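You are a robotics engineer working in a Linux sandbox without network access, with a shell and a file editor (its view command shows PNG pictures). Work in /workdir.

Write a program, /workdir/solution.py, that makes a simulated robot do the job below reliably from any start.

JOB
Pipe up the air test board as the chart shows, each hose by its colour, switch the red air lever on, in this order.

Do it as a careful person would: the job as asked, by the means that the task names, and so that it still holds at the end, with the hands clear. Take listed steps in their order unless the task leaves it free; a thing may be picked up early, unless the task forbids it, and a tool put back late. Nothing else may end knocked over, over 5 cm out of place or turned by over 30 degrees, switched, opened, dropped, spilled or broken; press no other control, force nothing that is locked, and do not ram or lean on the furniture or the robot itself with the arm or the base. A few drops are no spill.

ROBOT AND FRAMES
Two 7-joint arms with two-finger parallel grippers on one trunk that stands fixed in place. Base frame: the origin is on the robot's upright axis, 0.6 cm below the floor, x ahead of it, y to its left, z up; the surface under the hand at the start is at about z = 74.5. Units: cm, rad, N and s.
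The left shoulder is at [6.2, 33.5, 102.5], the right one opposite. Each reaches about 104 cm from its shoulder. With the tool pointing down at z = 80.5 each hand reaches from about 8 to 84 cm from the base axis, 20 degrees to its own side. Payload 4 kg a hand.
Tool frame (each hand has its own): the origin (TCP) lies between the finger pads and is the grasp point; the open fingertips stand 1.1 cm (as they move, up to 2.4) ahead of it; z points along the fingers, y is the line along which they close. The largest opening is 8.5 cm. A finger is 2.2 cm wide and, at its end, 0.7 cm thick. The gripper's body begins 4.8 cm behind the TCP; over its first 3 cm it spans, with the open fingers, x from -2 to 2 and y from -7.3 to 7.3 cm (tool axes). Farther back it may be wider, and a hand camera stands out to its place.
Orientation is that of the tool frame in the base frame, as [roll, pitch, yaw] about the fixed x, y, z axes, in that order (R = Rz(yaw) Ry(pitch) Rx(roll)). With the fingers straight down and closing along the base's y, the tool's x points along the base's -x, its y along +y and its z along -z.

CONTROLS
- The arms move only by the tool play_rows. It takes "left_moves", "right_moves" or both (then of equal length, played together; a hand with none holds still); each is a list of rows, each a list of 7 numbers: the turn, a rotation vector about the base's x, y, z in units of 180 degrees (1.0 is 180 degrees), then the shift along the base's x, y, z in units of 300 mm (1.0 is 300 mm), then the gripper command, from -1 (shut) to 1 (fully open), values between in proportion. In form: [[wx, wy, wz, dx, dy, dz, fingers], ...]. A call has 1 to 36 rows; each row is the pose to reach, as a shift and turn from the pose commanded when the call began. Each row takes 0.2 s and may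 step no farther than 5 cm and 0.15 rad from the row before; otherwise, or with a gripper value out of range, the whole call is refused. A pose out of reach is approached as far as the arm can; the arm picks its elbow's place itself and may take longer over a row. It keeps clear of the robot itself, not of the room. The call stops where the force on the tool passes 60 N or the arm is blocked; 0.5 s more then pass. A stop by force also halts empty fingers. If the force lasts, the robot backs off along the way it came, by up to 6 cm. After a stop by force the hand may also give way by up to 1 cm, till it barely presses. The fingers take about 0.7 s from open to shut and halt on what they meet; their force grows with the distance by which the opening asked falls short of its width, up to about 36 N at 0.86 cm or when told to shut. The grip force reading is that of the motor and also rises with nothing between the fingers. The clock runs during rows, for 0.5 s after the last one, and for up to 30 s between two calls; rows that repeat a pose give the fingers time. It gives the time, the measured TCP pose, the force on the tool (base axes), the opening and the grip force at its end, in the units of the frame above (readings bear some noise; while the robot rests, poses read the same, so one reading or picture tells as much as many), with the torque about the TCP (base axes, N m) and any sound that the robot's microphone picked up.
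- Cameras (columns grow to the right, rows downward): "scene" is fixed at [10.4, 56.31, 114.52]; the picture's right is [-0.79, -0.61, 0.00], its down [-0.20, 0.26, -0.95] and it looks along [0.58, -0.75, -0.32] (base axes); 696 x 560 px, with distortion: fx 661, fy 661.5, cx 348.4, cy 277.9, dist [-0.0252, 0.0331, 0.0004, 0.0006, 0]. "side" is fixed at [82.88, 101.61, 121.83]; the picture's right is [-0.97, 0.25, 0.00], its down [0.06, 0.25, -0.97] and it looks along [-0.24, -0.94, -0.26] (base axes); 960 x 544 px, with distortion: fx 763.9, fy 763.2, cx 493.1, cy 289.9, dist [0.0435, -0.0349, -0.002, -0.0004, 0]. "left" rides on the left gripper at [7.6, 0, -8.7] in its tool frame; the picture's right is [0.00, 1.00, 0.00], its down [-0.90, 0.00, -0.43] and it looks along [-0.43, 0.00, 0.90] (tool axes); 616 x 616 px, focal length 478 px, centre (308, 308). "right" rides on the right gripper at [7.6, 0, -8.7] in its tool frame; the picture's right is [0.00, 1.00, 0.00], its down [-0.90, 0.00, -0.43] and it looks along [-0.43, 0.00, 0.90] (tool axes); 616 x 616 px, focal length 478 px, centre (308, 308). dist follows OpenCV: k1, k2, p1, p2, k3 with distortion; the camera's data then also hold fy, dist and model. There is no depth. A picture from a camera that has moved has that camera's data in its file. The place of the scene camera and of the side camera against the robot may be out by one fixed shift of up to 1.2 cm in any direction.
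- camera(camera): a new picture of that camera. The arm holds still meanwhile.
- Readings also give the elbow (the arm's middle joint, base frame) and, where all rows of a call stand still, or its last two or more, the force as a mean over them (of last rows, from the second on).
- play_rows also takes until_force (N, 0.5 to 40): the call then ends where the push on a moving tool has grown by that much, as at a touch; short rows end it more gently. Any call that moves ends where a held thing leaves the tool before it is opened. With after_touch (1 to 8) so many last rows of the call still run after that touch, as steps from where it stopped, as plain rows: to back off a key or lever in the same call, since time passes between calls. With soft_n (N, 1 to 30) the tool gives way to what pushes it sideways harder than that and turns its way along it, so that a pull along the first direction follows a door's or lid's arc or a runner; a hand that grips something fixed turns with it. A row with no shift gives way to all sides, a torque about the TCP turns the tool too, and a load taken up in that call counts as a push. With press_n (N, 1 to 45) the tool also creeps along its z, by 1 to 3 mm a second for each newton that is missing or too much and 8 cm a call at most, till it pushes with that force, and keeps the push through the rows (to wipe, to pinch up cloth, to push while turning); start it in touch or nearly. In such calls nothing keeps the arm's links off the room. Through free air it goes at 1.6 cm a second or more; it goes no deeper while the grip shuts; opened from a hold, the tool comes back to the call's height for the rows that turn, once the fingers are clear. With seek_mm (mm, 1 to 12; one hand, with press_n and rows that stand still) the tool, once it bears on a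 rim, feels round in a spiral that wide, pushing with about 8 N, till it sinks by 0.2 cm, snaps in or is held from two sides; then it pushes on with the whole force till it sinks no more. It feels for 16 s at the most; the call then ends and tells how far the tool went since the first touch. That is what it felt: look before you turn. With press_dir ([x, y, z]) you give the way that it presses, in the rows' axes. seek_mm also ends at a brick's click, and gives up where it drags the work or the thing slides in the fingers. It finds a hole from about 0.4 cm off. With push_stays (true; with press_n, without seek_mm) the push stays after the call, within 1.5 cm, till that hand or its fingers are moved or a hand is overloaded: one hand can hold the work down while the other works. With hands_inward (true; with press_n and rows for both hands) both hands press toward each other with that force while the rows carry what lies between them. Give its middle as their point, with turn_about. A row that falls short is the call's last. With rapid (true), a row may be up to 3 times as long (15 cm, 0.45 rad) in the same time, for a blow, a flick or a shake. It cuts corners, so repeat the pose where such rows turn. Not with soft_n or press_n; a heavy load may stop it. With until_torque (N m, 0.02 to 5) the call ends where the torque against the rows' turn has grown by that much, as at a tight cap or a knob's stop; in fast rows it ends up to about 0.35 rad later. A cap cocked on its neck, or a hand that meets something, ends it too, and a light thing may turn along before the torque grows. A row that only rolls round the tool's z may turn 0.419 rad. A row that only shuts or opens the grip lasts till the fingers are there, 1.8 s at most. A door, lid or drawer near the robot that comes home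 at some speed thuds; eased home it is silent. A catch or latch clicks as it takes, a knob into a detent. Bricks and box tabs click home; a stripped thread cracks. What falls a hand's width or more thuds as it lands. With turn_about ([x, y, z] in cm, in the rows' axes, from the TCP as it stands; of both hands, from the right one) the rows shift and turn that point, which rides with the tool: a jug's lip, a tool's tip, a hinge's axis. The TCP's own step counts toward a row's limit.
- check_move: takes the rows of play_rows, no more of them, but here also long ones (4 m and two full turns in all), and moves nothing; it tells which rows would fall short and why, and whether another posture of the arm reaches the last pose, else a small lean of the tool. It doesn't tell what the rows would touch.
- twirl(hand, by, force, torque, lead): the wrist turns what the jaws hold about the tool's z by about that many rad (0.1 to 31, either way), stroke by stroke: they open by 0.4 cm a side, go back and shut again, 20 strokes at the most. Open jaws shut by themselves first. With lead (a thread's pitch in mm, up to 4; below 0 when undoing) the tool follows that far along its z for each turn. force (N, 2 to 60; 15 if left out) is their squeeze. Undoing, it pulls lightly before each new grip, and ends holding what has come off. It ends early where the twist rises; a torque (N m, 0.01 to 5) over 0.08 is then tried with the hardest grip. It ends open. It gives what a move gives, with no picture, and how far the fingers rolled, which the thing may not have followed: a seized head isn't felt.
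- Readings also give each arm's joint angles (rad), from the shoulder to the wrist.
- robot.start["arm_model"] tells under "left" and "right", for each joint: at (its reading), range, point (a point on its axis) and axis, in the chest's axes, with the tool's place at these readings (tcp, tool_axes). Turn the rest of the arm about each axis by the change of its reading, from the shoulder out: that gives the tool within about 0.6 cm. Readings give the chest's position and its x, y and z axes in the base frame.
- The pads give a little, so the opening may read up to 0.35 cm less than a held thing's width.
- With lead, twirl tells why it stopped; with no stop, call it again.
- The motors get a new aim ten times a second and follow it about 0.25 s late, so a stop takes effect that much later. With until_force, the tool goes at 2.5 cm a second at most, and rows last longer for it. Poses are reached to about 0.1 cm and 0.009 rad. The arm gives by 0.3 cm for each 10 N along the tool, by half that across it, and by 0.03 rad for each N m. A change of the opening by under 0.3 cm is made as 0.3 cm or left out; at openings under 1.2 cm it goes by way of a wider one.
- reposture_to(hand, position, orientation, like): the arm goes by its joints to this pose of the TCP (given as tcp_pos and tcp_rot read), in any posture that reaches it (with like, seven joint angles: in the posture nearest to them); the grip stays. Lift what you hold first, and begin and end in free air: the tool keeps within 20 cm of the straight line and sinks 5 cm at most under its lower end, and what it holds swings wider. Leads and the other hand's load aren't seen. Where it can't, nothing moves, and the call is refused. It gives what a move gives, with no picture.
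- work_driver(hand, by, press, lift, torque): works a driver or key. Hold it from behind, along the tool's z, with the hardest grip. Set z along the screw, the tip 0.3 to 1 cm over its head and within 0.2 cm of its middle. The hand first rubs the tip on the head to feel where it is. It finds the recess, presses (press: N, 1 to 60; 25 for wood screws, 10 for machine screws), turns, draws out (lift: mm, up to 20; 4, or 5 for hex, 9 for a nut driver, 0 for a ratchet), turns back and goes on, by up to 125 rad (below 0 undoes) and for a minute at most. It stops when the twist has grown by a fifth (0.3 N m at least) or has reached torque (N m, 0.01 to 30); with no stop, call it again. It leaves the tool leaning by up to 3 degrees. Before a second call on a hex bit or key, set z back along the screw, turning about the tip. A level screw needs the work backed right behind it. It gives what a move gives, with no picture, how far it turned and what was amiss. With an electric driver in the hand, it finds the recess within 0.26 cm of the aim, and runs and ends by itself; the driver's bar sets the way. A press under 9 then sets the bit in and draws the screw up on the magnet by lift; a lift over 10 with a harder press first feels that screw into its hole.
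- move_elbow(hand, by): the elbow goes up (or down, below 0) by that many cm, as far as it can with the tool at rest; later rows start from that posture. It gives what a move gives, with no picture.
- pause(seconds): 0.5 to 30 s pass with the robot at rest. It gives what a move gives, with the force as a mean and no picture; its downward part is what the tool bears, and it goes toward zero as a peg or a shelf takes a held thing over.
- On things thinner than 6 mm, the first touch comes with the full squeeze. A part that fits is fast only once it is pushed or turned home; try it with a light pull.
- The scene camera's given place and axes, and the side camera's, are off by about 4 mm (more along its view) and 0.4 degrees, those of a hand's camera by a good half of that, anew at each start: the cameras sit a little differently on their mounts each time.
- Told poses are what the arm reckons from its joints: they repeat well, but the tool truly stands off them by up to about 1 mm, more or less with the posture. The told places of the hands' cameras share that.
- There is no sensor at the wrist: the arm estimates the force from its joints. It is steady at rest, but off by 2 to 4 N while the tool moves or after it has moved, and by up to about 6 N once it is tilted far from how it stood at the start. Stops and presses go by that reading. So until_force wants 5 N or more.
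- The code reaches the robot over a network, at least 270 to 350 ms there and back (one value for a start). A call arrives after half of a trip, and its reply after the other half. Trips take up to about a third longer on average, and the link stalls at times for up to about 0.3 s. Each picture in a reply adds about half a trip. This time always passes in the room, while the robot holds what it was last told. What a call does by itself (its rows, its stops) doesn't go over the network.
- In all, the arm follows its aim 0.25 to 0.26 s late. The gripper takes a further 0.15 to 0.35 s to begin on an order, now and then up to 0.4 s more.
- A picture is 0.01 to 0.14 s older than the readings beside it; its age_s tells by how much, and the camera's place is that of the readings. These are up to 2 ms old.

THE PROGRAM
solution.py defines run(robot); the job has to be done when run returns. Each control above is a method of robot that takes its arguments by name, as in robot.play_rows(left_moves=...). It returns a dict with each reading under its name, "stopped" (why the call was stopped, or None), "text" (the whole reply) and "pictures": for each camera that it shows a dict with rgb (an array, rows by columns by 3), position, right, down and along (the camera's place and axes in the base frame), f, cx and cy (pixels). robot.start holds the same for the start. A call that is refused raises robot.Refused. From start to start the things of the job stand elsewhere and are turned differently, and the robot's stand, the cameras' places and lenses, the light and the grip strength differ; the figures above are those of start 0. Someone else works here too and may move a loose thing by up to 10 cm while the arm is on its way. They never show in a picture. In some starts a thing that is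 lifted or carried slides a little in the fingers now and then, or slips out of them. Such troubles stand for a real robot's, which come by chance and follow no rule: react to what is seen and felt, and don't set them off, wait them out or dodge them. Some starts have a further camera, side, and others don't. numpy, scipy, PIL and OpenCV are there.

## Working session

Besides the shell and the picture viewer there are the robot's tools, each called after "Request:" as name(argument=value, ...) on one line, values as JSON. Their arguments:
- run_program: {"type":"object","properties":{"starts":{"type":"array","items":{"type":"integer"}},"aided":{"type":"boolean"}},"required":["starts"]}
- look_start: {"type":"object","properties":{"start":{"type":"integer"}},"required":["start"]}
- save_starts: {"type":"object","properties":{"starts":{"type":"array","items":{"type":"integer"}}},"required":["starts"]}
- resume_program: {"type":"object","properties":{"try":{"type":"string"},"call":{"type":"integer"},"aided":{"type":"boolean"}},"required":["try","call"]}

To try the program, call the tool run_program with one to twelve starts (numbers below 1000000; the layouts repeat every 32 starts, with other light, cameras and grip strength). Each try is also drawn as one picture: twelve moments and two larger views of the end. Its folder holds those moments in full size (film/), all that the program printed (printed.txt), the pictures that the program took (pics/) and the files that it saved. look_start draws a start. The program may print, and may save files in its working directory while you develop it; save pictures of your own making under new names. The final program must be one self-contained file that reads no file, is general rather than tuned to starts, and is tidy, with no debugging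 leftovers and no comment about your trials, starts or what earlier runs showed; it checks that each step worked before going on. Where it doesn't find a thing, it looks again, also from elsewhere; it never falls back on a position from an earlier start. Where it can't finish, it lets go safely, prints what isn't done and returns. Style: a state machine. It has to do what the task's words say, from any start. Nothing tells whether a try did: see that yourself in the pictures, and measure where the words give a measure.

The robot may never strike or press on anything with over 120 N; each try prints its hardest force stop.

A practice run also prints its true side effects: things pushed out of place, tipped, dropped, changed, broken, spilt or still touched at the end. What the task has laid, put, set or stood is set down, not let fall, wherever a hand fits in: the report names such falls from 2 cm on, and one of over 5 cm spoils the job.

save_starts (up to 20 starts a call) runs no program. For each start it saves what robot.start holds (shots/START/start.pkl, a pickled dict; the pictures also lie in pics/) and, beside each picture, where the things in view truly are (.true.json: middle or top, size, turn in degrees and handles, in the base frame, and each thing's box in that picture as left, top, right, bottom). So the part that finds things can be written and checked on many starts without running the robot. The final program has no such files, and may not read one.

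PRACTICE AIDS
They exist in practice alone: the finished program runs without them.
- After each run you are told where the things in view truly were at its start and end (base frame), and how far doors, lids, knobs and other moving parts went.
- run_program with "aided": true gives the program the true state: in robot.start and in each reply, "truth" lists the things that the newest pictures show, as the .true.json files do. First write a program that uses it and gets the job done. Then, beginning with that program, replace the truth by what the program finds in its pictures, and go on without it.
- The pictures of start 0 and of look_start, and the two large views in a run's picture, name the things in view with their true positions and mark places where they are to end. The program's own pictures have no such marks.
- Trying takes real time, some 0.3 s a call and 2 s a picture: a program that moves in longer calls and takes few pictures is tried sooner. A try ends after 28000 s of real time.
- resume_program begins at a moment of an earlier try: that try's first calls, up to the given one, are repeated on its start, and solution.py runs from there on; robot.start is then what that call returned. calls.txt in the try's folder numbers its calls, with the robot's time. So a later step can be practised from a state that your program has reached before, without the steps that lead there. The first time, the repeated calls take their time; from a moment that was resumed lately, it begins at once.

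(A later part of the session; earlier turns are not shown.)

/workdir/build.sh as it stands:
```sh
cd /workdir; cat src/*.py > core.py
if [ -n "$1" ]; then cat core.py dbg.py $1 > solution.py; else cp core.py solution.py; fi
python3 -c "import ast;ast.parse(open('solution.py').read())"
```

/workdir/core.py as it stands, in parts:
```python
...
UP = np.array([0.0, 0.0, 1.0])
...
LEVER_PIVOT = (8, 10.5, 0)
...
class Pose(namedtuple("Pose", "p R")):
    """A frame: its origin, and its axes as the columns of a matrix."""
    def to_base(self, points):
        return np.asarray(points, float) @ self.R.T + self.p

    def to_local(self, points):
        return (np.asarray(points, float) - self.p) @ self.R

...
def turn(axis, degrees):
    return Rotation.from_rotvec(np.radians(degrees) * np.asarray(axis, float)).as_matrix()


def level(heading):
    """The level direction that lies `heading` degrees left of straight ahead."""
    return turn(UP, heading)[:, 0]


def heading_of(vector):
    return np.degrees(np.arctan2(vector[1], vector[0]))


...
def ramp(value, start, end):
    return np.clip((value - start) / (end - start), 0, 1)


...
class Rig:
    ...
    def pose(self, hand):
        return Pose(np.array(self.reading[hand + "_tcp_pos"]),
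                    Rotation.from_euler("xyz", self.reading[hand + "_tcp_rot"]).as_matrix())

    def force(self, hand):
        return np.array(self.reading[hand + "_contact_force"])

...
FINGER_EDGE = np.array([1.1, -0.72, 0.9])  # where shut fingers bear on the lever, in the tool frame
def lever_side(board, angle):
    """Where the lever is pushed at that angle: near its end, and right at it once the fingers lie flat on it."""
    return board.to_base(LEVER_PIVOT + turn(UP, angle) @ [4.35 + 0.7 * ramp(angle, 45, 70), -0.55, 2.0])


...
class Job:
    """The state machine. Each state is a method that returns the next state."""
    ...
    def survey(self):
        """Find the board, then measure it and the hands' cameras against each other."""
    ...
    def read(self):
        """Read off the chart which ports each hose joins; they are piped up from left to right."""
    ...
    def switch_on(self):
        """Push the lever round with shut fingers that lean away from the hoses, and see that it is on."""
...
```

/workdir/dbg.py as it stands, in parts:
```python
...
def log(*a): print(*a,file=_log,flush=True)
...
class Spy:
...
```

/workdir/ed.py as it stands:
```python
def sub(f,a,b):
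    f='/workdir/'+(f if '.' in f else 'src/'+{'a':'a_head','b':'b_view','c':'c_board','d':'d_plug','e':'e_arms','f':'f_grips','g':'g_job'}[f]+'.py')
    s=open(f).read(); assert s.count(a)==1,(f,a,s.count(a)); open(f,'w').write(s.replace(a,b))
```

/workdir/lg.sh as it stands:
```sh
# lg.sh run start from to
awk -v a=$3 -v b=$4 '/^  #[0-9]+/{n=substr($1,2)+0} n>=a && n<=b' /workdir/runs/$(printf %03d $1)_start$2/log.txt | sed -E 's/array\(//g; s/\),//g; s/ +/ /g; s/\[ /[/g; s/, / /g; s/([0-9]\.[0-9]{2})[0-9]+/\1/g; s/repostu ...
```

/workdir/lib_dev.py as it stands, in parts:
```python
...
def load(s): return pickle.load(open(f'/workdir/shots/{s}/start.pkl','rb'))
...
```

View /workdir/v/a.png

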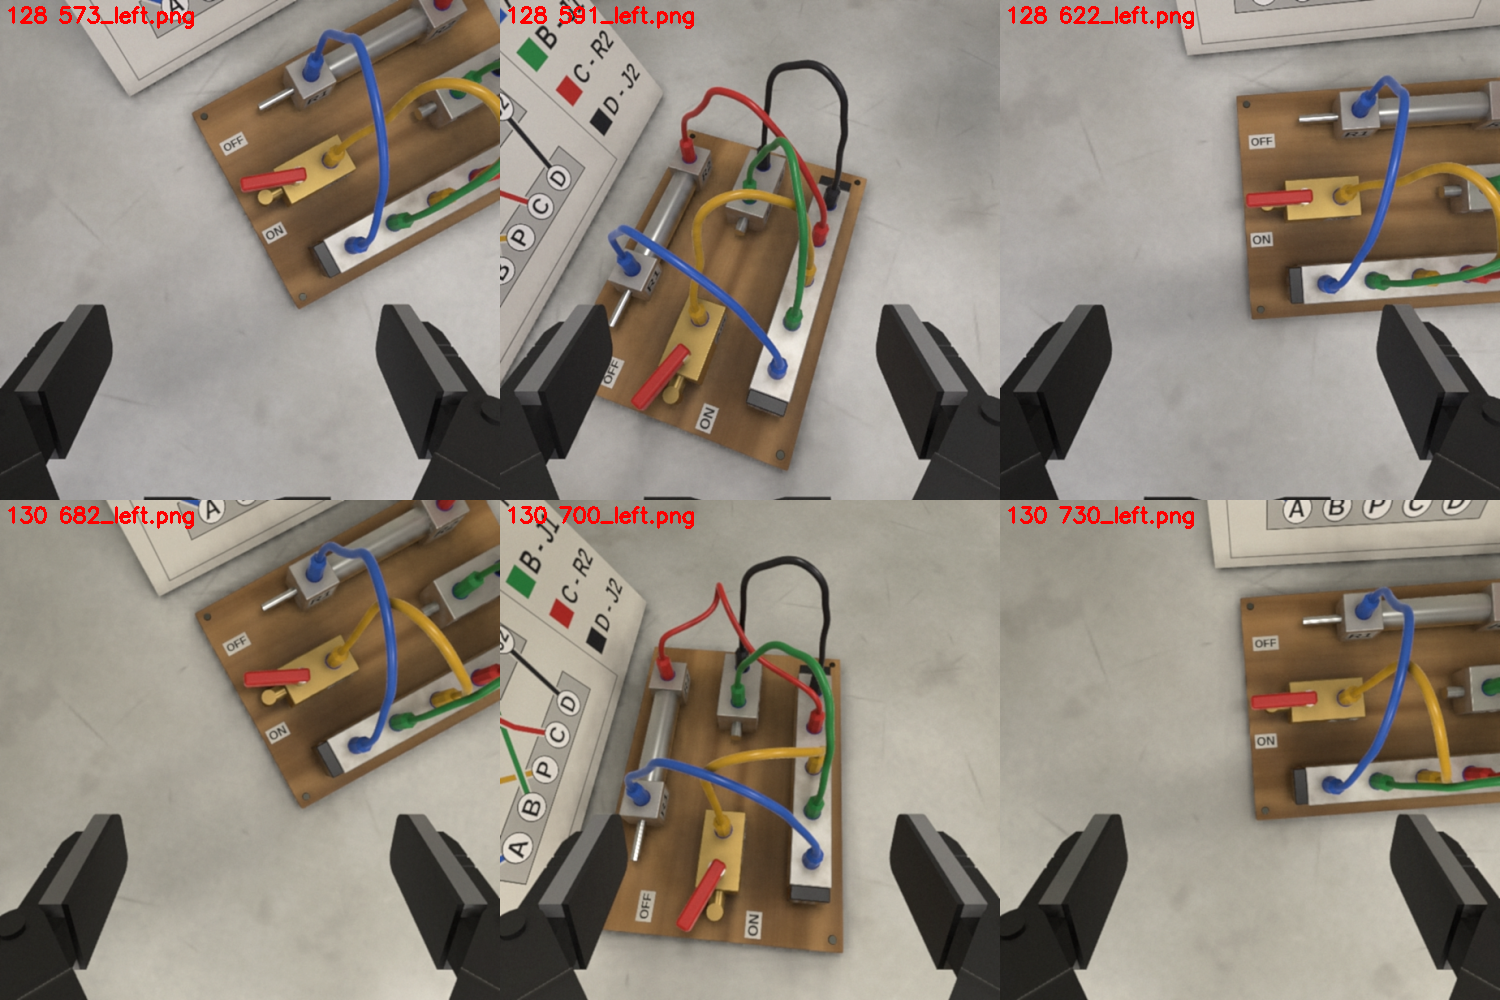

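```bash
cd /workdir && cat > e8.py <<'EOF'

def run(robot):
    job=Job(Spy(robot)); rig=job.rig
    job.survey(); b=job.board
    def w(r):
        if 'left_tcp_pos' not in r: return
        P=Pose(np.array(r['left_tcp_pos']),Rotation.from_euler('xyz',r['left_tcp_rot']).as_matrix())
        e=b.to_local(P.to_base(FINGER_EDGE))-LEVER_PIVOT
        if e[2]<4:
            a=heading_of(e)+7.2; F=np.array(r['left_contact_force'])@b.R@turn(UP,a)
            t=[{k:v for k,v in t.items() if k not in('box','size','name','centre','handles')} for t in r.get('truth',[]) if 'lever' in t['name']]
            log('LEV a %.0f r %.2f z %.2f'%(a,np.hypot(*e[:2]),e[2]),'F(rad,tan,z)',F.round(0),'T',np.round(r['left_wrist_torque'],1),str(r.get('stopped'))[:60],str(t)[:80])
    rig.robot.watch=w
    for k in range(2):
        try: job.switch_on(); print('on after',k+1); break
        except Setback as e: print(e)
MAXSB=12
EOF
sh build.sh e8.py
```

```text
(no output)
```

Request:
run_program(starts=[128,130], aided=true)

```text
start 128: the program ran to its end; ended at 175 s after 68 calls; force stops 0; side effects: none; picture: runs/025_start128/film.png
truly, at the start (base frame, cm): yellow hose middle [66.0, 4.0, 73.7]; yellow hose plug middle [57.0, 6.8, 74.0], turned -90.0 degrees; yellow hose plug middle [57.0, 1.2, 74.0], turned -90.0 degrees; blue hose middle [53.2, 11.3, 74.0]; blue hose plug middle [44.6, 14.2, 74.0], turned -96.0 degrees; blue hose plug middle [44.0, 8.7, 74.0], turned -96.0 degrees; green hose middle [61.4, 13.7, 73.7]; green hose plug middle [53.5, 18.6, 74.0], turned -105.0 degrees; green hose plug middle [52.0, 13.2, 74.0], turned -105.0 degrees; red hose middle [70.4, -40.5, 73.7]; red hose plug middle [61.0, -39.8, 74.0], turned -77.0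 degrees; red hose plug middle [62.3, -45.3, 74.0], turned -77.0 degrees; black hose middle [61.9, -56.1, 73.7]; black hose plug middle [55.0, -49.7, 74.0], turned -116.0 degrees; black hose plug middle [52.6, -54.7, 74.0], turned -116.0 degrees; red air lever middle [63.8, -8.2, 79.3], turned to 0.0 degrees (shut 0.0, open 90.0)
truly, at the end (base frame, cm): yellow hose middle [66.0, 4.0, 73.7]; yellow hose plug middle [57.0, 6.8, 74.0], turned -90.0 degrees; yellow hose plug middle [57.0, 1.2, 74.0], turned -90.0 degrees; blue hose middle [53.2, 11.3, 74.0]; blue hose plug middle [44.6, 14.2, 74.0], turned -96.0 degrees; blue hose plug middle [44.0, 8.7, 74.0], turned -96.0 degrees; green hose middle [61.4, 13.7, 73.7]; green hose plug middle [53.5, 18.6, 74.0], turned -105.0 degrees; green hose plug middle [52.0, 13.2, 74.0], turned -105.0 degrees; red hose middle [70.4, -40.5, 73.7]; red hose plug middle [61.0, -39.8, 74.0], turned -77.0 degrees; red hose plug middle [62.3, -45.3, 74.0], turned -77.0 degrees; black hose middle [61.9, -56.1, 73.7]; black hose plug middle [55.0, -49.7, 74.0], turned -116.0 degrees; black hose plug middle [52.6, -54.7, 74.0], turned -116.0 degrees; red air lever middle [62.2, -6.3, 79.3], turned to 90.0 degrees (shut 0.0, open 90.0)
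truly, parts that move: red air lever turns from 0 (shut) to 90 (open) degrees: 0 at the start, 0 to 90 on the way, 90 at the end
the lever is not on
on after 2

start 130: the program ran to its end; ended at 121 s after 45 calls; force stops 0; side effects: none; picture: runs/025_start130/film.png
truly, at the start (base frame, cm): yellow hose middle [60.7, 10.9, 76.0]; yellow hose plug middle [51.8, 12.2, 75.1], turned -86.0 degrees; yellow hose plug middle [52.4, 6.6, 74.9], turned -85.0 degrees; blue hose middle [74.6, 33.7, 74.7]; blue hose plug middle [65.2, 31.8, 75.0], turned -58.0 degrees; blue hose plug middle [69.2, 25.6, 74.9], turned -51.0 degrees; green hose middle [71.2, 36.6, 74.9]; green hose plug middle [63.4, 42.0, 74.9], turned -107.0 degrees; green hose plug middle [61.8, 36.6, 75.0], turned -108.0 degrees; red hose middle [62.6, -21.2, 75.3]; red hose plug middle [53.9, -17.9, 74.9], turned -61.0 degrees; red hose plug middle [56.6, -22.8, 74.9], turned -61.0 degrees; black hose middle [61.8, -27.5, 74.6]; black hose plug middle [53.0, -30.8, 74.9], turned -52.0 degrees; black hose plug middle [56.4, -35.2, 74.9], turned -52.0 degrees; red air lever middle [71.0, 7.3, 80.3], turned to 0.0 degrees (shut 0.0, open 90.0)
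truly, at the end (base frame, cm): yellow hose middle [60.7, 10.9, 76.0]; yellow hose plug middle [51.8, 12.2, 75.1], turned -86.0 degrees; yellow hose plug middle [52.4, 6.6, 74.9], turned -85.0 degrees; blue hose middle [74.6, 33.7, 74.7]; blue hose plug middle [65.2, 31.8, 75.0], turned -58.0 degrees; blue hose plug middle [69.2, 25.6, 74.9], turned -51.0 degrees; green hose middle [71.2, 36.6, 74.9]; green hose plug middle [63.4, 42.0, 74.9], turned -107.0 degrees; green hose plug middle [61.8, 36.6, 75.0], turned -108.0 degrees; red hose middle [62.6, -21.2, 75.3]; red hose plug middle [53.9, -17.9, 74.9], turned -61.0 degrees; red hose plug middle [56.6, -22.8, 74.9], turned -61.0 degrees; black hose middle [61.8, -27.5, 74.6]; black hose plug middle [53.0, -30.8, 74.9], turned -52.0 degrees; black hose plug middle [56.4, -35.2, 74.9], turned -52.0 degrees; red air lever middle [68.9, 8.7, 80.3], turned to 90.0 degrees (shut 0.0, open 90.0)
truly, parts that move: red air lever turns from 0 (shut) to 90 (open) degrees: 0 at the start, 0 to 90 on the way, 90 at the end
on after 1
```

```bash
cd /workdir && sh build.sh && md5sum solution.py; for s in 128 130; do grep -h "^LEV" runs/025_start$s/log.txt | sed -E 's/ +/ /g; s/F\(rad,tan,z\)/F/; s/stopped in row//' | cut -c4-150; echo; done
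```

```text
8c916bd67a0b67c8c13f6a407676e24c  solution.py
 a -9 r 4.35 z 1.94 F [ 0. -0. 1.] T [0.1 0.2 0.1] None [{'moves': 'turns', 'axis': [0.0, 0.0, 1.0], 'pivot': [62.1, -8.1, 77.9], 'now':
 a -2 r 4.39 z 2.06 F [-1. -1. 1.] T [ 0.1 -0.2 0.1] None [{'moves': 'turns', 'axis': [0.0, 0.0, 1.0], 'pivot': [62.1, -8.1, 77.9], 'now':
 a -2 r 4.35 z 2.08 F [ 0. -7. 0.] T [-0. -0.2 0.1] None [{'moves': 'turns', 'axis': [0.0, 0.0, 1.0], 'pivot': [62.1, -8.1, 77.9], 'now':
 a -2 r 4.33 z 2.12 F [ 1. -12. 1.] T [-0.2 -0.1 0.1] None [{'moves': 'turns', 'axis': [0.0, 0.0, 1.0], 'pivot': [62.1, -8.1, 77.9], 'now':
 a -2 r 4.33 z 2.12 F [ 2. -18. 1.] T [-0.2 -0. 0.2] None [{'moves': 'turns', 'axis': [0.0, 0.0, 1.0], 'pivot': [62.1, -8.1, 77.9], 'now':
 a -1 r 4.32 z 2.13 F [ 1. -23. 1.] T [-0.2 -0.1 0.2] None [{'moves': 'turns', 'axis': [0.0, 0.0, 1.0], 'pivot': [62.1, -8.1, 77.9], 'now':
 a 1 r 4.34 z 2.12 F [ -0. -26. 2.] T [-0.2 -0. 0.2] None [{'moves': 'turns', 'axis': [0.0, 0.0, 1.0], 'pivot': [62.1, -8.1, 77.9], 'now':
 a 6 r 4.30 z 2.14 F [ -4. -27. 4.] T [-0.1 -0.2 0.2] None [{'moves': 'turns', 'axis': [0.0, 0.0, 1.0], 'pivot': [62.1, -8.1, 77.9], 'now':
 a 12 r 4.29 z 2.15 F [ -8. -27. 5.] T [-0. -0.1 0.2] None [{'moves': 'turns', 'axis': [0.0, 0.0, 1.0], 'pivot': [62.1, -8.1, 77.9], 'now':
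 a 17 r 4.32 z 2.17 F [-12. -26. 7.] T [ 0. -0.1 0.2] None [{'moves': 'turns', 'axis': [0.0, 0.0, 1.0], 'pivot': [62.1, -8.1, 77.9], 'now':
 a 24 r 4.54 z 2.17 F [-14. -25. 10.] T [ 0.1 -0.1 0.2] None [{'moves': 'turns', 'axis': [0.0, 0.0, 1.0], 'pivot': [62.1, -8.1, 77.9], 'now':
 a 27 r 4.56 z 2.15 F [-11. -32. 8.] T [ 0.2 -0.2 0.3] None [{'moves': 'turns', 'axis': [0.0, 0.0, 1.0], 'pivot': [62.1, -8.1, 77.9], 'now':
 a 33 r 4.62 z 2.16 F [-11. -31. 10.] T [-0.2 -0.1 0.4] None [{'moves': 'turns', 'axis': [0.0, 0.0, 1.0], 'pivot': [62.1, -8.1, 77.9], 'now':
 a 40 r 4.65 z 2.15 F [-13. -30. 10.] T [ 0.1 -0.1 0.4] None [{'moves': 'turns', 'axis': [0.0, 0.0, 1.0], 'pivot': [62.1, -8.1, 77.9], 'now':
 a 47 r 4.68 z 2.14 F [-14. -30. 11.] T [-0.1 -0. 0.4] None [{'moves': 'turns', 'axis': [0.0, 0.0, 1.0], 'pivot': [62.1, -8.1, 77.9], 'now':
 a 53 r 4.71 z 2.11 F [-16. -29. 12.] T [-0.1 -0.1 0.4] None [{'moves': 'turns', 'axis': [0.0, 0.0, 1.0], 'pivot': [62.1, -8.1, 77.9], 'now':
 a 79 r 6.95 z -0.04 F [ 1. -1. 0.] T [ 0.2 -0. 0.2] None [{'moves': 'turns', 'axis': [0.0, 0.0, 1.0], 'pivot': [62.1, -8.1, 77.9], 'now':
 a 81 r 7.04 z 0.48 F [ 16. -11. -13.] T [ 0.6 -0.1 0. ] None [{'moves': 'turns', 'axis': [0.0, 0.0, 1.0], 'pivot': [62.1, -8.1, 77.9], 'now':
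 a 84 r 7.27 z 0.86 F [ 2. -2. -2.] T [ 0.1 0. -0.1]  11 (left hand): the arm was blocked (hand on [{'moves': 'turns', 'axis': [0.0, 0.0, 1.0], 'pi
 a 64 r 8.37 z 0.95 F [-1. 0. 1.] T [ 0. -0.2 0.2] None [{'moves': 'turns', 'axis': [0.0, 0.0, 1.0], 'pivot': [62.1, -8.1, 77.9], 'now':
 a -9 r 4.37 z 2.02 F [ 1. -1. 1.] T [0.3 0.2 0. ] None [{'moves': 'turns', 'axis': [0.0, 0.0, 1.0], 'pivot': [62.1, -8.1, 77.9], 'now':
 a -1 r 4.40 z 2.02 F [ 0. -1. 1.] T [0.1 0. 0. ] None [{'moves': 'turns', 'axis': [0.0, 0.0, 1.0], 'pivot': [62.1, -8.1, 77.9], 'now':
 a 5 r 4.42 z 1.93 F [ 1. -1. 1.] T [0.2 0. 0. ] None [{'moves': 'turns', 'axis': [0.0, 0.0, 1.0], 'pivot': [62.1, -8.1, 77.9], 'now':
 a 13 r 4.33 z 2.03 F [ 0. -1. 1.] T [0.3 0. 0. ] None [{'moves': 'turns', 'axis': [0.0, 0.0, 1.0], 'pivot': [62.1, -8.1, 77.9], 'now':
 a 20 r 4.39 z 1.95 F [ 0. -2. 0.] T [ 0.4 0.1 -0.1] None [{'moves': 'turns', 'axis': [0.0, 0.0, 1.0], 'pivot': [62.1, -8.1, 77.9], 'now':
 a 27 r 4.39 z 2.01 F [ 0. -2. -0.] T [ 0.2 0.1 -0.1] None [{'moves': 'turns', 'axis': [0.0, 0.0, 1.0], 'pivot': [62.1, -8.1, 77.9], 'now':
 a 34 r 4.34 z 2.01 F [ 0. -1. -1.] T [0.1 0. 0.1] None [{'moves': 'turns', 'axis': [0.0, 0.0, 1.0], 'pivot': [62.1, -8.1, 77.9], 'now':
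 a 41 r 4.49 z 1.99 F [-1. -1. 0.] T [ 0.3 -0. 0.1] None [{'moves': 'turns', 'axis': [0.0, 0.0, 1.0], 'pivot': [62.1, -8.1, 77.9], 'now':
 a 47 r 4.41 z 1.98 F [-1. -1. 1.] T [0.3 0. 0.1] None [{'moves': 'turns', 'axis': [0.0, 0.0, 1.0], 'pivot': [62.1, -8.1, 77.9], 'now':
 a 55 r 4.63 z 2.05 F [-1. 0. 0.] T [ 0.1 -0.1 0. ] None [{'moves': 'turns', 'axis': [0.0, 0.0, 1.0], 'pivot': [62.1, -8.1, 77.9], 'now':
 a 62 r 4.86 z 1.99 F [-0. -1. 1.] T [0.2 0.1 0.1] None [{'moves': 'turns', 'axis': [0.0, 0.0, 1.0], 'pivot': [62.1, -8.1, 77.9], 'now':
 a 63 r 4.84 z 1.96 F [ -4. -15. -3.] T [ 0. -0. 0.2] None [{'moves': 'turns', 'axis': [0.0, 0.0, 1.0], 'pivot': [62.1, -8.1, 77.9], 'now':
 a 64 r 4.83 z 2.03 F [ -8. -28. -7.] T [-0. -0.3 0.2] None [{'moves': 'turns', 'axis': [0.0, 0.0, 1.0], 'pivot': [62.1, -8.1, 77.9], 'now':
 a 71 r 5.07 z 2.28 F [-11. -27. -5.] T [ 0.1 -0.3 0.3] None [{'moves': 'turns', 'axis': [0.0, 0.0, 1.0], 'pivot': [62.1, -8.1, 77.9], 'now':
 a 78 r 5.23 z 2.35 F [-14. -26. -2.] T [ 0.1 -0.3 0.2] None [{'moves': 'turns', 'axis': [0.0, 0.0, 1.0], 'pivot': [62.1, -8.1, 77.9], 'now':
 a 82 r 5.37 z 2.33 F [-12. -24. 3.] T [ 0.1 -0.4 0.2] None [{'moves': 'turns', 'axis': [0.0, 0.0, 1.0], 'pivot': [62.1, -8.1, 77.9], 'now':
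 a 84 r 5.38 z 2.32 F [-10. -24. 7.] T [ 0.2 -0.4 0.2] None [{'moves': 'turns', 'axis': [0.0, 0.0, 1.0], 'pivot': [62.1, -8.1, 77.9], 'now':
 a 86 r 5.38 z 2.33 F [ -9. -27. 10.] T [ 0.3 -0.2 0.2] None [{'moves': 'turns', 'axis': [0.0, 0.0, 1.0], 'pivot': [62.1, -8.1, 77.9], 'now':
 a 86 r 5.38 z 2.34 F [ -5. -28. 14.] T [ 0.2 -0.2 0.2] None [{'moves': 'turns', 'axis': [0.0, 0.0, 1.0], 'pivot': [62.1, -8.1, 77.9], 'now':
 a 80 r 5.55 z 0.40 F [-2. -1. 1.] T [ 0.3 0.2 -0.1] None [{'moves': 'turns', 'axis': [0.0, 0.0, 1.0], 'pivot': [62.1, -8.1, 77.9], 'now':

 a -9 r 4.39 z 1.94 F [-0. 0. -0.] T [-0. -0.1 -0. ] None [{'moves': 'turns', 'axis': [0.0, 0.0, 1.0], 'pivot': [69.2, 7.0, 78.8], 'now': 
 a -2 r 4.38 z 2.04 F [-0. -1. -1.] T [ 0. -0.1 -0. ] None [{'moves': 'turns', 'axis': [0.0, 0.0, 1.0], 'pivot': [69.2, 7.0, 78.8], 'now': 
 a -1 r 4.31 z 2.12 F [ 2. -8. -2.] T [-0.1 -0.1 0. ] None [{'moves': 'turns', 'axis': [0.0, 0.0, 1.0], 'pivot': [69.2, 7.0, 78.8], 'now': 
 a -1 r 4.29 z 2.16 F [ 2. -13. -0.] T [-0.2 -0.1 0. ] None [{'moves': 'turns', 'axis': [0.0, 0.0, 1.0], 'pivot': [69.2, 7.0, 78.8], 'now': 
 a -1 r 4.28 z 2.16 F [ 3. -17. -0.] T [-0.3 0.1 0. ] None [{'moves': 'turns', 'axis': [0.0, 0.0, 1.0], 'pivot': [69.2, 7.0, 78.8], 'now': 
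 a -1 r 4.28 z 2.16 F [ 1. -21. 1.] T [-0.4 0.1 0. ] None [{'moves': 'turns', 'axis': [0.0, 0.0, 1.0], 'pivot': [69.2, 7.0, 78.8], 'now': 
 a 1 r 4.29 z 2.17 F [ -1. -25. 2.] T [-0.4 0. 0.1] None [{'moves': 'turns', 'axis': [0.0, 0.0, 1.0], 'pivot': [69.2, 7.0, 78.8], 'now': 
 a 7 r 4.30 z 2.18 F [ -6. -27. 4.] T [-0.2 0. 0.1] None [{'moves': 'turns', 'axis': [0.0, 0.0, 1.0], 'pivot': [69.2, 7.0, 78.8], 'now': 
 a 12 r 4.31 z 2.15 F [-10. -26. 7.] T [-0.3 0.1 0.2] None [{'moves': 'turns', 'axis': [0.0, 0.0, 1.0], 'pivot': [69.2, 7.0, 78.8], 'now': 
 a 19 r 4.46 z 2.17 F [-12. -25. 9.] T [-0.1 0.1 0.2] None [{'moves': 'turns', 'axis': [0.0, 0.0, 1.0], 'pivot': [69.2, 7.0, 78.8], 'now': 
 a 26 r 4.72 z 2.12 F [-13. -24. 9.] T [-0.2 0.1 0.3] None [{'moves': 'turns', 'axis': [0.0, 0.0, 1.0], 'pivot': [69.2, 7.0, 78.8], 'now': 
 a 30 r 4.74 z 2.10 F [ -9. -30. 8.] T [-0.1 -0.1 0.3] None [{'moves': 'turns', 'axis': [0.0, 0.0, 1.0], 'pivot': [69.2, 7.0, 78.8], 'now': 
 a 37 r 4.77 z 2.11 F [ -8. -29. 9.] T [-0.3 -0. 0.3] None [{'moves': 'turns', 'axis': [0.0, 0.0, 1.0], 'pivot': [69.2, 7.0, 78.8], 'now': 
 a 45 r 4.78 z 2.09 F [ -8. -30. 9.] T [-0.1 -0. 0.3] None [{'moves': 'turns', 'axis': [0.0, 0.0, 1.0], 'pivot': [69.2, 7.0, 78.8], 'now': 
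 a 52 r 4.78 z 2.10 F [-10. -30. 10.] T [0. 0. 0.2] None [{'moves': 'turns', 'axis': [0.0, 0.0, 1.0], 'pivot': [69.2, 7.0, 78.8], 'now': 
 a 58 r 4.80 z 2.08 F [-13. -29. 10.] T [-0.3 0.1 0.2] None [{'moves': 'turns', 'axis': [0.0, 0.0, 1.0], 'pivot': [69.2, 7.0, 78.8], 'now': 
 a 75 r 6.76 z 0.79 F [ -2. -16. 2.] T [0.1 0. 0.1] None [{'moves': 'turns', 'axis': [0.0, 0.0, 1.0], 'pivot': [69.2, 7.0, 78.8], 'now': 
 a 80 r 6.76 z 0.82 F [ 12. -25. -13.] T [-0.1 -0.1 -0.1] None [{'moves': 'turns', 'axis': [0.0, 0.0, 1.0], 'pivot': [69.2, 7.0, 78.8], 'now': 
 a 84 r 5.37 z 2.15 F [ 14. -23. -11.] T [-0. -0.5 -0.1] None [{'moves': 'turns', 'axis': [0.0, 0.0, 1.0], 'pivot': [69.2, 7.0, 78.8], 'now': 
 a 84 r 5.34 z 2.16 F [ 15. -29. -10.] T [ 0.1 -0.5 0. ] None [{'moves': 'turns', 'axis': [0.0, 0.0, 1.0], 'pivot': [69.2, 7.0, 78.8], 'now': 
 a 84 r 5.31 z 2.16 F [ 17. -29. -9.] T [ 0.1 -0.4 -0.1] None [{'moves': 'turns', 'axis': [0.0, 0.0, 1.0], 'pivot': [69.2, 7.0, 78.8], 'now': 
 a 84 r 5.27 z 2.22 F [ 0. -2. -1.] T [-0.3 0. 0. ]  3 (left hand): the arm was blocked (hand on s [{'moves': 'turns', 'axis': [0.0, 0.0, 1.0], 'pi
 a 58 r 6.61 z 2.19 F [-0. 1. -1.] T [-0. -0.2 -0. ] None [{'moves': 'turns', 'axis': [0.0, 0.0, 1.0], 'pivot': [69.2, 7.0, 78.8], 'now': 
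```

```bash
cd /workdir && python3 - <<'EOF'
import glob,re,numpy as np
res={}
for f in sorted(glob.glob('runs/0*/log.txt')):
    t=open(f).read()
    if '== switch_on' not in t: continue
    seg=t.split('== switch_on')[1]
    F=[np.linalg.norm(eval(m)) for m in re.findall(r'\] F (\[[^\]]*\]) op',seg)]
    F=[x for x in F if x>6]
    if len(F)>6: res[int(f.split('start')[1].split('/')[0])]=int(np.median(F))
print(sorted(res.items(),key=lambda x:-x[1]))
from ed import sub
sub('f','''    """Where the lever is pushed at that angle: near its end, and right at it once the fingers lie flat on it."""
    return board.to_base(LEVER_PIVOT + turn(UP, angle) @ [4.35 + 0.7 * ramp(angle, 45, 70), -0.55, 2.0])
''','''    """The place near its end where the lever is pushed at that angle."""
    return board.to_base(LEVER_PIVOT + turn(UP, angle) @ [4.6, -0.55, 2.0])
''')
sub('f','''    """Lead the fingers along the lever's arc, step by step as the arm yields, to its stop; then ease off."""
''','''    """Lead the fingers along the lever's arc, step by step as the arm yields, to its stop; then ease off.

    They give way to any force across the arc, which would make them slide off the lever.
    """
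''')
sub('f','''        pose = rig.pose(hand)
        shift = lever_side(board, angle + (7 if angle < 75 else 4)) - pose.to_base(FINGER_EDGE)
''','''        pose, load, ahead = rig.pose(hand), rig.force(hand) - rest, board.R @ level(angle + 90)
        shift = lever_side(board, angle + (7 if angle < 75 else 4)) - pose.to_base(FINGER_EDGE)
        shift += 0.04 * (load - (load @ ahead) * ahead)
''')
EOF
sed -i "s/,'T',np.round(r\['left_wrist_torque'\],1),str(r.get('stopped'))\[:60\],str(t)\[:80\])/,'S' if r.get('stopped') else '',[x.get('now') for x in t])/" e8.py; sh build.sh e8.py; python3 -c "
import json;print([t for t in json.load(open(__import__('glob').glob('shots/0/pics/*scene.true.json')[0])) if 'lever' in t['name']])" 2>&1 | tail -1 | cut -c1-500
```

```text
[(2, 31), (18, 28), (23, 28), (12, 26), (14, 25), (9, 24), (21, 24), (5, 24), (4, 24), (31, 23), (35, 23), (0, 22), (50, 22), (16, 21), (29, 21), (7, 20), (24, 20), (19, 19), (13, 18), (17, 18), (34, 18), (38, 18), (25, 17), (51, 17), (1, 16), (10, 16), (27, 15), (22, 14), (26, 14), (11, 13), (20, 13), (28, 13), (8, 12), (30, 12), (15, 11)]
TypeError: string indices must be integers, not 'str'
```

Request:
run_program(starts=[128,130,2,18,23,15], aided=true)

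```text
start 128: the program ran to its end; ended at 116 s after 43 calls; force stops 0; side effects: none; picture: runs/026_start128/film.png
truly, at the start (base frame, cm): yellow hose middle [66.0, 4.0, 73.7]; yellow hose plug middle [57.0, 6.8, 74.0], turned -90.0 degrees; yellow hose plug middle [57.0, 1.2, 74.0], turned -90.0 degrees; blue hose middle [53.2, 11.3, 74.0]; blue hose plug middle [44.6, 14.2, 74.0], turned -96.0 degrees; blue hose plug middle [44.0, 8.7, 74.0], turned -96.0 degrees; green hose middle [61.4, 13.7, 73.7]; green hose plug middle [53.5, 18.6, 74.0], turned -105.0 degrees; green hose plug middle [52.0, 13.2, 74.0], turned -105.0 degrees; red hose middle [70.4, -40.5, 73.7]; red hose plug middle [61.0, -39.8, 74.0], turned -77.0 degrees; red hose plug middle [62.3, -45.3, 74.0], turned -77.0 degrees; black hose middle [61.9, -56.1, 73.7]; black hose plug middle [55.0, -49.7, 74.0], turned -116.0 degrees; black hose plug middle [52.6, -54.7, 74.0], turned -116.0 degrees; red air lever middle [63.8, -8.2, 79.3], turned to 0.0 degrees (shut 0.0, open 90.0)
truly, at the end (base frame, cm): yellow hose middle [66.0, 4.0, 73.7]; yellow hose plug middle [57.0, 6.8, 74.0], turned -90.0 degrees; yellow hose plug middle [57.0, 1.2, 74.0], turned -90.0 degrees; blue hose middle [53.2, 11.3, 74.0]; blue hose plug middle [44.6, 14.2, 74.0], turned -96.0 degrees; blue hose plug middle [44.0, 8.7, 74.0], turned -96.0 degrees; green hose middle [61.4, 13.7, 73.7]; green hose plug middle [53.5, 18.6, 74.0], turned -105.0 degrees; green hose plug middle [52.0, 13.2, 74.0], turned -105.0 degrees; red hose middle [70.4, -40.5, 73.7]; red hose plug middle [61.0, -39.8, 74.0], turned -77.0 degrees; red hose plug middle [62.3, -45.3, 74.0], turned -77.0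 degrees; black hose middle [61.9, -56.1, 73.7]; black hose plug middle [55.0, -49.7, 74.0], turned -116.0 degrees; black hose plug middle [52.6, -54.7, 74.0], turned -116.0 degrees; red air lever middle [62.4, -6.3, 79.3], turned to 84.5 degrees (shut 0.0, open 90.0)
truly, parts that move: red air lever turns from 0 (shut) to 90 (open) degrees: 0 at the start, 0 to 84.5 on the way, 84.5 at the end
on after 1

start 130: the program ran to its end; ended at 116 s after 44 calls; force stops 0; side effects: none; picture: runs/026_start130/film.png
truly, at the start (base frame, cm): yellow hose middle [60.7, 10.9, 76.0]; yellow hose plug middle [51.8, 12.2, 75.1], turned -86.0 degrees; yellow hose plug middle [52.4, 6.6, 74.9], turned -85.0 degrees; blue hose middle [74.6, 33.7, 74.7]; blue hose plug middle [65.2, 31.8, 75.0], turned -58.0 degrees; blue hose plug middle [69.2, 25.6, 74.9], turned -51.0 degrees; green hose middle [71.2, 36.6, 74.9]; green hose plug middle [63.4, 42.0, 74.9], turned -107.0 degrees; green hose plug middle [61.8, 36.6, 75.0], turned -108.0 degrees; red hose middle [62.6, -21.2, 75.3]; red hose plug middle [53.9, -17.9, 74.9], turned -61.0 degrees; red hose plug middle [56.6, -22.8, 74.9], turned -61.0 degrees; black hose middle [61.8, -27.5, 74.6]; black hose plug middle [53.0, -30.8, 74.9], turned -52.0 degrees; black hose plug middle [56.4, -35.2, 74.9], turned -52.0 degrees; red air lever middle [71.0, 7.3, 80.3], turned to 0.0 degrees (shut 0.0, open 90.0)
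truly, at the end (base frame, cm): yellow hose middle [60.7, 10.9, 76.0]; yellow hose plug middle [51.8, 12.2, 75.1], turned -86.0 degrees; yellow hose plug middle [52.4, 6.6, 74.9], turned -85.0 degrees; blue hose middle [74.6, 33.7, 74.7]; blue hose plug middle [65.2, 31.8, 75.0], turned -58.0 degrees; blue hose plug middle [69.2, 25.6, 74.9], turned -51.0 degrees; green hose middle [71.2, 36.6, 74.9]; green hose plug middle [63.4, 42.0, 74.9], turned -107.0 degrees; green hose plug middle [61.8, 36.6, 75.0], turned -108.0 degrees; red hose middle [62.6, -21.2, 75.3]; red hose plug middle [53.9, -17.9, 74.9], turned -61.0 degrees; red hose plug middle [56.6, -22.8, 74.9], turned -61.0 degrees; black hose middle [61.8, -27.5, 74.6]; black hose plug middle [53.0, -30.8, 74.9], turned -52.0 degrees; black hose plug middle [56.4, -35.2, 74.9], turned -52.0 degrees; red air lever middle [68.9, 8.7, 80.3], turned to 88.8 degrees (shut 0.0, open 90.0)
truly, parts that move: red air lever turns from 0 (shut) to 90 (open) degrees: 0 at the start, 0 to 88.8 on the way, 88.8 at the end
on after 1

start 2: the program ran to its end; ended at 116 s after 45 calls; force stops 0; side effects: none; picture: runs/026_start2/film.png
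truly, at the start (base frame, cm): yellow hose middle [60.7, 10.9, 75.0]; yellow hose plug middle [51.8, 12.2, 74.1], turned -86.0 degrees; yellow hose plug middle [52.4, 6.6, 73.9], turned -85.0 degrees; blue hose middle [74.6, 33.7, 73.7]; blue hose plug middle [65.2, 31.8, 73.9], turned -58.0 degrees; blue hose plug middle [69.2, 25.6, 73.9], turned -51.0 degrees; green hose middle [71.2, 36.6, 73.8]; green hose plug middle [63.4, 42.0, 73.9], turned -107.0 degrees; green hose plug middle [61.8, 36.6, 73.9], turned -108.0 degrees; red hose middle [62.6, -21.2, 74.3]; red hose plug middle [53.9, -17.9, 73.9], turned -61.0 degrees; red hose plug middle [56.6, -22.8, 73.9], turned -61.0 degrees; black hose middle [61.8, -27.5, 73.6]; black hose plug middle [53.0, -30.8, 73.9], turned -52.0 degrees; black hose plug middle [56.4, -35.2, 73.9], turned -52.0 degrees; red air lever middle [71.0, 7.3, 79.3], turned to 0.0 degrees (shut 0.0, open 90.0)
truly, at the end (base frame, cm): yellow hose middle [60.7, 10.9, 75.0]; yellow hose plug middle [51.8, 12.2, 74.1], turned -86.0 degrees; yellow hose plug middle [52.4, 6.6, 73.9], turned -85.0 degrees; blue hose middle [74.6, 33.7, 73.7]; blue hose plug middle [65.2, 31.8, 73.9], turned -58.0 degrees; blue hose plug middle [69.2, 25.6, 73.9], turned -51.0 degrees; green hose middle [71.2, 36.6, 73.8]; green hose plug middle [63.4, 42.0, 73.9], turned -107.0 degrees; green hose plug middle [61.8, 36.6, 73.9], turned -108.0 degrees; red hose middle [62.6, -21.2, 74.3]; red hose plug middle [53.9, -17.9, 73.9], turned -61.0 degrees; red hose plug middle [56.6, -22.8, 73.9], turned -61.0 degrees; black hose middle [61.8, -27.5, 73.6]; black hose plug middle [53.0, -30.8, 73.9], turned -52.0 degrees; black hose plug middle [56.4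, -35.2, 73.9], turned -52.0 degrees; red air lever middle [68.9, 8.7, 79.3], turned to 89.5 degrees (shut 0.0, open 90.0)
truly, parts that move: red air lever turns from 0 (shut) to 90 (open) degrees: 0 at the start, 0 to 89.5 on the way, 89.5 at the end
on after 1

start 18: the program ran to its end; ended at 114 s after 46 calls; force stops 0; side effects: none; picture: runs/026_start18/film.png
truly, at the start (base frame, cm): yellow hose middle [60.6, 9.6, 74.9]; yellow hose plug middle [52.5, 11.4, 75.2], turned -100.0 degrees; yellow hose plug middle [51.5, 5.9, 75.2], turned -99.0 degrees; blue hose middle [61.8, 21.7, 74.9]; blue hose plug middle [52.4, 21.8, 75.2], turned -73.0 degrees; blue hose plug middle [54.0, 16.4, 75.2], turned -74.0 degrees; green hose middle [83.0, 33.1, 74.9]; green hose plug middle [74.3, 36.5, 75.2], turned -95.0 degrees; green hose plug middle [73.9, 31.0, 75.2], turned -95.0 degrees; red hose middle [60.8, -32.3, 74.9]; red hose plug middle [52.7, -27.4, 75.2], turned -104.0 degrees; red hose plug middle [51.4, -32.9, 75.2], turned -104.0 degrees; black hose middle [63.6, -51.3, 74.9]; black hose plug middle [58.0, -43.8, 75.2], turned -126.0 degrees; black hose plug middle [54.7, -48.4, 75.2], turned -126.0 degrees; red air lever middle [70.6, -0.4, 80.5], turned to 0.0 degrees (shut 0.0, open 90.0)
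truly, at the end (base frame, cm): yellow hose middle [60.6, 9.6, 74.9]; yellow hose plug middle [52.5, 11.4, 75.2], turned -100.0 degrees; yellow hose plug middle [51.5, 5.9, 75.2], turned -99.0 degrees; blue hose middle [61.8, 21.7, 74.9]; blue hose plug middle [52.4, 21.8, 75.2], turned -73.0 degrees; blue hose plug middle [54.0, 16.4, 75.2], turned -74.0 degrees; green hose middle [83.0, 33.1, 74.9]; green hose plug middle [74.3, 36.5, 75.2], turned -95.0 degrees; green hose plug middle [73.9, 31.0, 75.2], turned -95.0 degrees; red hose middle [60.8, -32.3, 74.9]; red hose plug middle [52.7, -27.4, 75.2], turned -104.0 degrees; red hose plug middle [51.4, -32.9, 75.2], turned -104.0 degrees; black hose middle [63.6, -51.3, 74.9]; black hose plug middle [58.0, -43.8, 75.2], turned -126.0 degrees; black hose plug middle [54.7, -48.4, 75.2], turned -126.0 degrees; red air lever middle [69.2, 1.6, 80.5], turned to 89.8 degrees (shut 0.0, open 90.0)
truly, parts that move: red air lever turns from 0 (shut) to 90 (open) degrees: 0 at the start, 0 to 89.8 on the way, 89.8 at the end
on after 1

start 23: the program ran to its end; ended at 115 s after 44 calls; force stops 0; side effects: none; picture: runs/026_start23/film.png
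truly, at the start (base frame, cm): yellow hose middle [56.6, -3.5, 79.4]; yellow hose plug middle [50.3, -0.3, 75.2], turned -94.0 degrees; yellow hose plug middle [49.9, -5.9, 75.2], turned -94.0 degrees; blue hose middle [78.1, 16.8, 74.9]; blue hose plug middle [69.8, 21.2, 75.2], turned -101.0 degrees; blue hose plug middle [68.8, 15.7, 75.2], turned -101.0 degrees; green hose middle [57.8, 25.0, 74.9]; green hose plug middle [50.4, 30.8, 75.2], turned -111.0 degrees; green hose plug middle [48.4, 25.6, 75.2], turned -111.0 degrees; red hose middle [55.9, -34.4, 74.9]; red hose plug middle [47.0, -30.8, 75.2], turned -96.0 degrees; red hose plug middle [46.9, -36.3, 75.2], turned -97.0 degrees; black hose middle [64.5, -57.3, 74.9]; black hose plug middle [60.4, -48.9, 75.2], turned -137.0 degrees; black hose plug middle [56.3, -52.7, 75.2], turned -137.0 degrees; red air lever middle [68.2, -5.0, 80.5], turned to 0.0 degrees (shut 0.0, open 90.0)
truly, at the end (base frame, cm): yellow hose middle [56.6, -3.5, 79.4]; yellow hose plug middle [50.3, -0.3, 75.2], turned -94.0 degrees; yellow hose plug middle [49.9, -5.9, 75.2], turned -94.0 degrees; blue hose middle [78.1, 16.8, 74.9]; blue hose plug middle [69.8, 21.2, 75.2], turned -101.0 degrees; blue hose plug middle [68.8, 15.7, 75.2], turned -101.0 degrees; green hose middle [57.8, 25.0, 74.9]; green hose plug middle [50.4, 30.8, 75.2], turned -111.0 degrees; green hose plug middle [48.4, 25.6, 75.2], turned -111.0 degrees; red hose middle [55.9, -34.4, 74.9]; red hose plug middle [47.0, -30.8, 75.2], turned -96.0 degrees; red hose plug middle [46.9, -36.3, 75.2], turned -97.0 degrees; black hose middle [64.5, -57.3, 74.9]; black hose plug middle [60.4, -48.9, 75.2], turned -137.0 degrees; black hose plug middle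 [56.3, -52.7, 75.2], turned -137.0 degrees; red air lever middle [66.8, -3.0, 80.5], turned to 89.3 degrees (shut 0.0, open 90.0)
truly, parts that move: red air lever turns from 0 (shut) to 90 (open) degrees: 0 at the start, 0 to 89.3 on the way, 89.3 at the end
on after 1

start 15: the program ran to its end; ended at 110 s after 41 calls; force stops 0; side effects: none; picture: runs/026_start15/film.png
truly, at the start (base frame, cm): yellow hose middle [50.8, 18.1, 75.7]; yellow hose plug middle [42.0, 15.2, 75.0], turned -55.0 degrees; yellow hose plug middle [45.2, 10.7, 75.0], turned -55.0 degrees; blue hose middle [55.3, 25.4, 74.7]; blue hose plug middle [46.2, 27.9, 75.0], turned -88.0 degrees; blue hose plug middle [46.4, 22.3, 75.0], turned -88.0 degrees; green hose middle [55.6, 48.0, 74.7]; green hose plug middle [46.4, 45.9, 75.0], turned -60.0 degrees; green hose plug middle [49.3, 41.0, 75.0], turned -60.0 degrees; red hose middle [54.1, -17.8, 74.7]; red hose plug middle [47.3, -11.3, 75.0], turned -118.0 degrees; red hose plug middle [44.7, -16.2, 75.0], turned -118.0 degrees; black hose middle [60.2, -27.6, 74.7]; black hose plug middle [53.0, -21.5, 75.0], turned -113.0 degrees; black hose plug middle [50.8, -26.7, 75.0], turned -113.0 degrees; red air lever middle [65.2, 14.3, 80.4], turned to 0.0 degrees (shut 0.0, open 90.0)
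truly, at the end (base frame, cm): yellow hose middle [50.8, 18.1, 75.7]; yellow hose plug middle [42.0, 15.2, 75.0], turned -55.0 degrees; yellow hose plug middle [45.2, 10.7, 75.0], turned -55.0 degrees; blue hose middle [55.3, 25.4, 74.7]; blue hose plug middle [46.2, 27.9, 75.0], turned -88.0 degrees; blue hose plug middle [46.4, 22.3, 75.0], turned -88.0 degrees; green hose middle [55.6, 48.0, 74.7]; green hose plug middle [46.4, 45.9, 75.0], turned -60.0 degrees; green hose plug middle [49.3, 41.0, 75.0], turned -60.0 degrees; red hose middle [54.1, -17.8, 74.7]; red hose plug middle [47.3, -11.3, 75.0], turned -118.0 degrees; red hose plug middle [44.7, -16.2, 75.0], turned -118.0 degrees; black hose middle [60.2, -27.6, 74.7]; black hose plug middle [53.0, -21.5, 75.0], turned -113.0 degrees; black hose plug middle [50.8, -26.7, 75.0], turned -113.0 degrees; red air lever middle [63.3, 16.0, 80.4], turned to 90.0 degrees (shut 0.0, open 90.0)
truly, parts that move: red air lever turns from 0 (shut) to 90 (open) degrees: 0 at the start, 0 to 90 on the way, 90 at the end
on after 1
```

```bash
cd /workdir && sh build.sh; cat > lev.sh <<'EOF'
r=$1; shift
for s in $@; do echo "start $s"; grep -h "^LEV" runs/${r}_start$s/log.txt | sed -E 's/ +/ /g; s/F\(rad,tan,z\)//; s/LEV a //; s/ [rz] / /g; s/\. /,/g; s/\.\]/]/; s/\[ /[/' | tail -n +5 | tr '\n' '|' | tr -s ' '; echo; done
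EOF
sh lev.sh 026 128 130 2 18 23 15
```

```text
start 128
-2 4.62 2.07 [1,-19,-0] [0.1]|-1 4.60 2.07 [2,-25,1] [0.2]|4 4.59 2.08 [-3,-25,2] [4.6]|10 4.59 2.10 [-5,-25,2] [10.7]|18 4.58 2.08 [-8,-26,2] [17.4]|24 4.60 2.10 [-8,-25,1] [23.8]|29 4.59 2.12 [-5,-32,1] [28.2]|34 4.61 2.15 [-7,-31,2] [34.6]|43 4.62 2.12 [-8,-30,3] [44.0]|49 4.66 2.15 [-9,-30,3] [51.1]|56 4.64 2.14 [-9,-30,3] [59.3]|63 4.64 2.14 [-11,-30,3] [66.8]|69 4.63 2.15 [-10,-29,5] [73.6]|75 4.58 2.14 [-11,-29,5] [80.7]|78 4.58 2.15 [-9,-30,5] [84.3]|78 4.59 2.15 [-7,-29,6] [84.4]|73 5.25 1.02 [-2,1,0] [84.5]|
start 130
-0 4.57 2.13 [0,-18,-0] [0.1]|-0 4.57 2.13 [1,-24,-0] [0.2]|6 4.56 2.10 [-4,-24,2] [6.1]|12 4.57 2.12 [-5,-25,1] [11.6]|20 4.57 2.13 [-5,-25,1] [18.5]|26 4.60 2.15 [-5,-27,1] [24.5]|30 4.61 2.16 [-4,-32,0] [29.4]|38 4.65 2.18 [-7,-31,0] [38.2]|44 4.65 2.19 [-7,-31,2] [46.4]|51 4.67 2.18 [-8,-31,2] [54.4]|58 4.67 2.20 [-8,-31,2] [62.5]|65 4.64 2.21 [-8,-31,3] [70.2]|72 4.60 2.20 [-9,-30,4] [78.1]|77 4.58 2.19 [-8,-29,4] [84.3]|80 4.55 2.19 [-8,-30,4] [87.6]|81 4.55 2.20 [-5,-29,4] [88.6]|81 4.55 2.20 [-4,-29,4] [88.7]|75 5.00 1.01 [-1,1,-1] [88.8]|
start 2
-1 4.54 2.11 [1,-18,1] [0.1]|-1 4.54 2.10 [-1,-23,3] [0.2]|6 4.52 2.10 [-7,-21,5] [5.6]|12 4.53 2.10 [-4,-26,1] [11.3]|19 4.54 2.11 [-7,-25,2] [17.8]|25 4.56 2.11 [-9,-24,3] [23.6]|29 4.58 2.10 [-6,-30,2] [27.2]|36 4.61 2.15 [-10,-31,3] [35.3]|43 4.63 2.15 [-7,-30,2] [43.1]|50 4.65 2.18 [-10,-30,4] [51.0]|57 4.67 2.16 [-10,-30,4] [59.4]|63 4.65 2.15 [-9,-30,5] [65.8]|70 4.65 2.14 [-8,-31,6] [73.7]|76 4.64 2.15 [-9,-28,4] [80.8]|79 4.62 2.14 [-8,-29,5] [84.8]|82 4.58 2.14 [-8,-31,5] [88.0]|83 4.61 2.16 [-6,-30,7] [89.3]|83 4.61 2.16 [-5,-29,6] [89.4]|77 4.85 0.83 [-2,1,-2] [89.5]|
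start 18
-2 4.63 2.01 [1,-18,-0] [0.1]|-1 4.63 2.02 [0,-23,0] [0.1]|-0 4.60 1.99 [1,-26,0] [1.2]|5 4.60 2.00 [-4,-26,2] [6.2]|13 4.60 2.01 [-6,-26,-1] [13.4]|21 4.60 2.02 [-5,-27,2] [20.4]|23 4.62 2.02 [-1,-32,-2] [23.5]|29 4.65 2.08 [-5,-33,0] [29.9]|37 4.67 2.13 [-6,-34,-0] [38.3]|45 4.65 2.16 [-6,-33,-0] [47.1]|51 4.68 2.21 [-9,-33,2] [54.2]|59 4.69 2.22 [-8,-32,5] [63.2]|66 4.67 2.22 [-8,-33,5] [70.4]|73 4.66 2.25 [-8,-32,4] [78.6]|79 4.64 2.25 [-8,-32,5] [85.3]|82 4.61 2.24 [-8,-30,6] [88.9]|83 4.61 2.24 [-7,-32,5] [89.4]|83 4.63 2.23 [-5,-32,6] [89.7]|83 4.63 2.24 [-5,-32,7] [89.7]|81 4.88 0.68 [-1,-2,1] [89.8]|
start 23
-1 4.60 2.00 [1,-17,1] [0.1]|-1 4.60 1.99 [0,-22,1] [0.1]|2 4.61 2.03 [-1,-25,1] [2.7]|8 4.60 2.04 [-3,-26,1] [8.5]|16 4.61 2.06 [-6,-26,1] [15.4]|21 4.64 2.08 [-4,-28,0] [20.3]|25 4.62 2.09 [-1,-33,0] [24.1]|32 4.68 2.14 [-6,-32,0] [32.2]|39 4.68 2.17 [-8,-33,4] [39.9]|48 4.71 2.21 [-7,-32,4] [50.1]|54 4.69 2.23 [-8,-31,3] [57.9]|61 4.72 2.26 [-8,-31,5] [65.6]|68 4.70 2.25 [-8,-30,5] [73.0]|74 4.69 2.26 [-9,-31,8] [80.5]|80 4.66 2.27 [-8,-31,8] [86.6]|82 4.67 2.26 [-6,-33,7] [89.0]|82 4.68 2.26 [-5,-33,6] [89.3]|76 5.16 0.77 [-1,1,1] [89.3]|
start 15
11 4.59 2.02 [-3,-9,-1] [11.7]|17 4.58 2.02 [-3,-10,0] [17.5]|24 4.58 2.04 [-4,-9,0] [23.9]|30 4.61 2.08 [-2,-9,-0] [30.3]|37 4.65 2.09 [-3,-10,2] [37.0]|45 4.65 2.10 [-4,-9,3] [46.5]|51 4.64 2.13 [-3,-9,2] [54.0]|59 4.64 2.09 [-2,-9,0] [62.7]|65 4.62 2.09 [-3,-9,2] [69.6]|72 4.60 2.08 [-2,-10,3] [77.6]|79 4.75 2.01 [-2,-9,3] [84.6]|83 4.72 2.01 [-1,-9,2] [89.4]|83 4.73 2.01 [-0,-15,-1] [90.0]|83 4.72 2.01 [-1,-20,-2] [90.0]|65 5.27 1.76 [1,2,1] [90.0]|
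```

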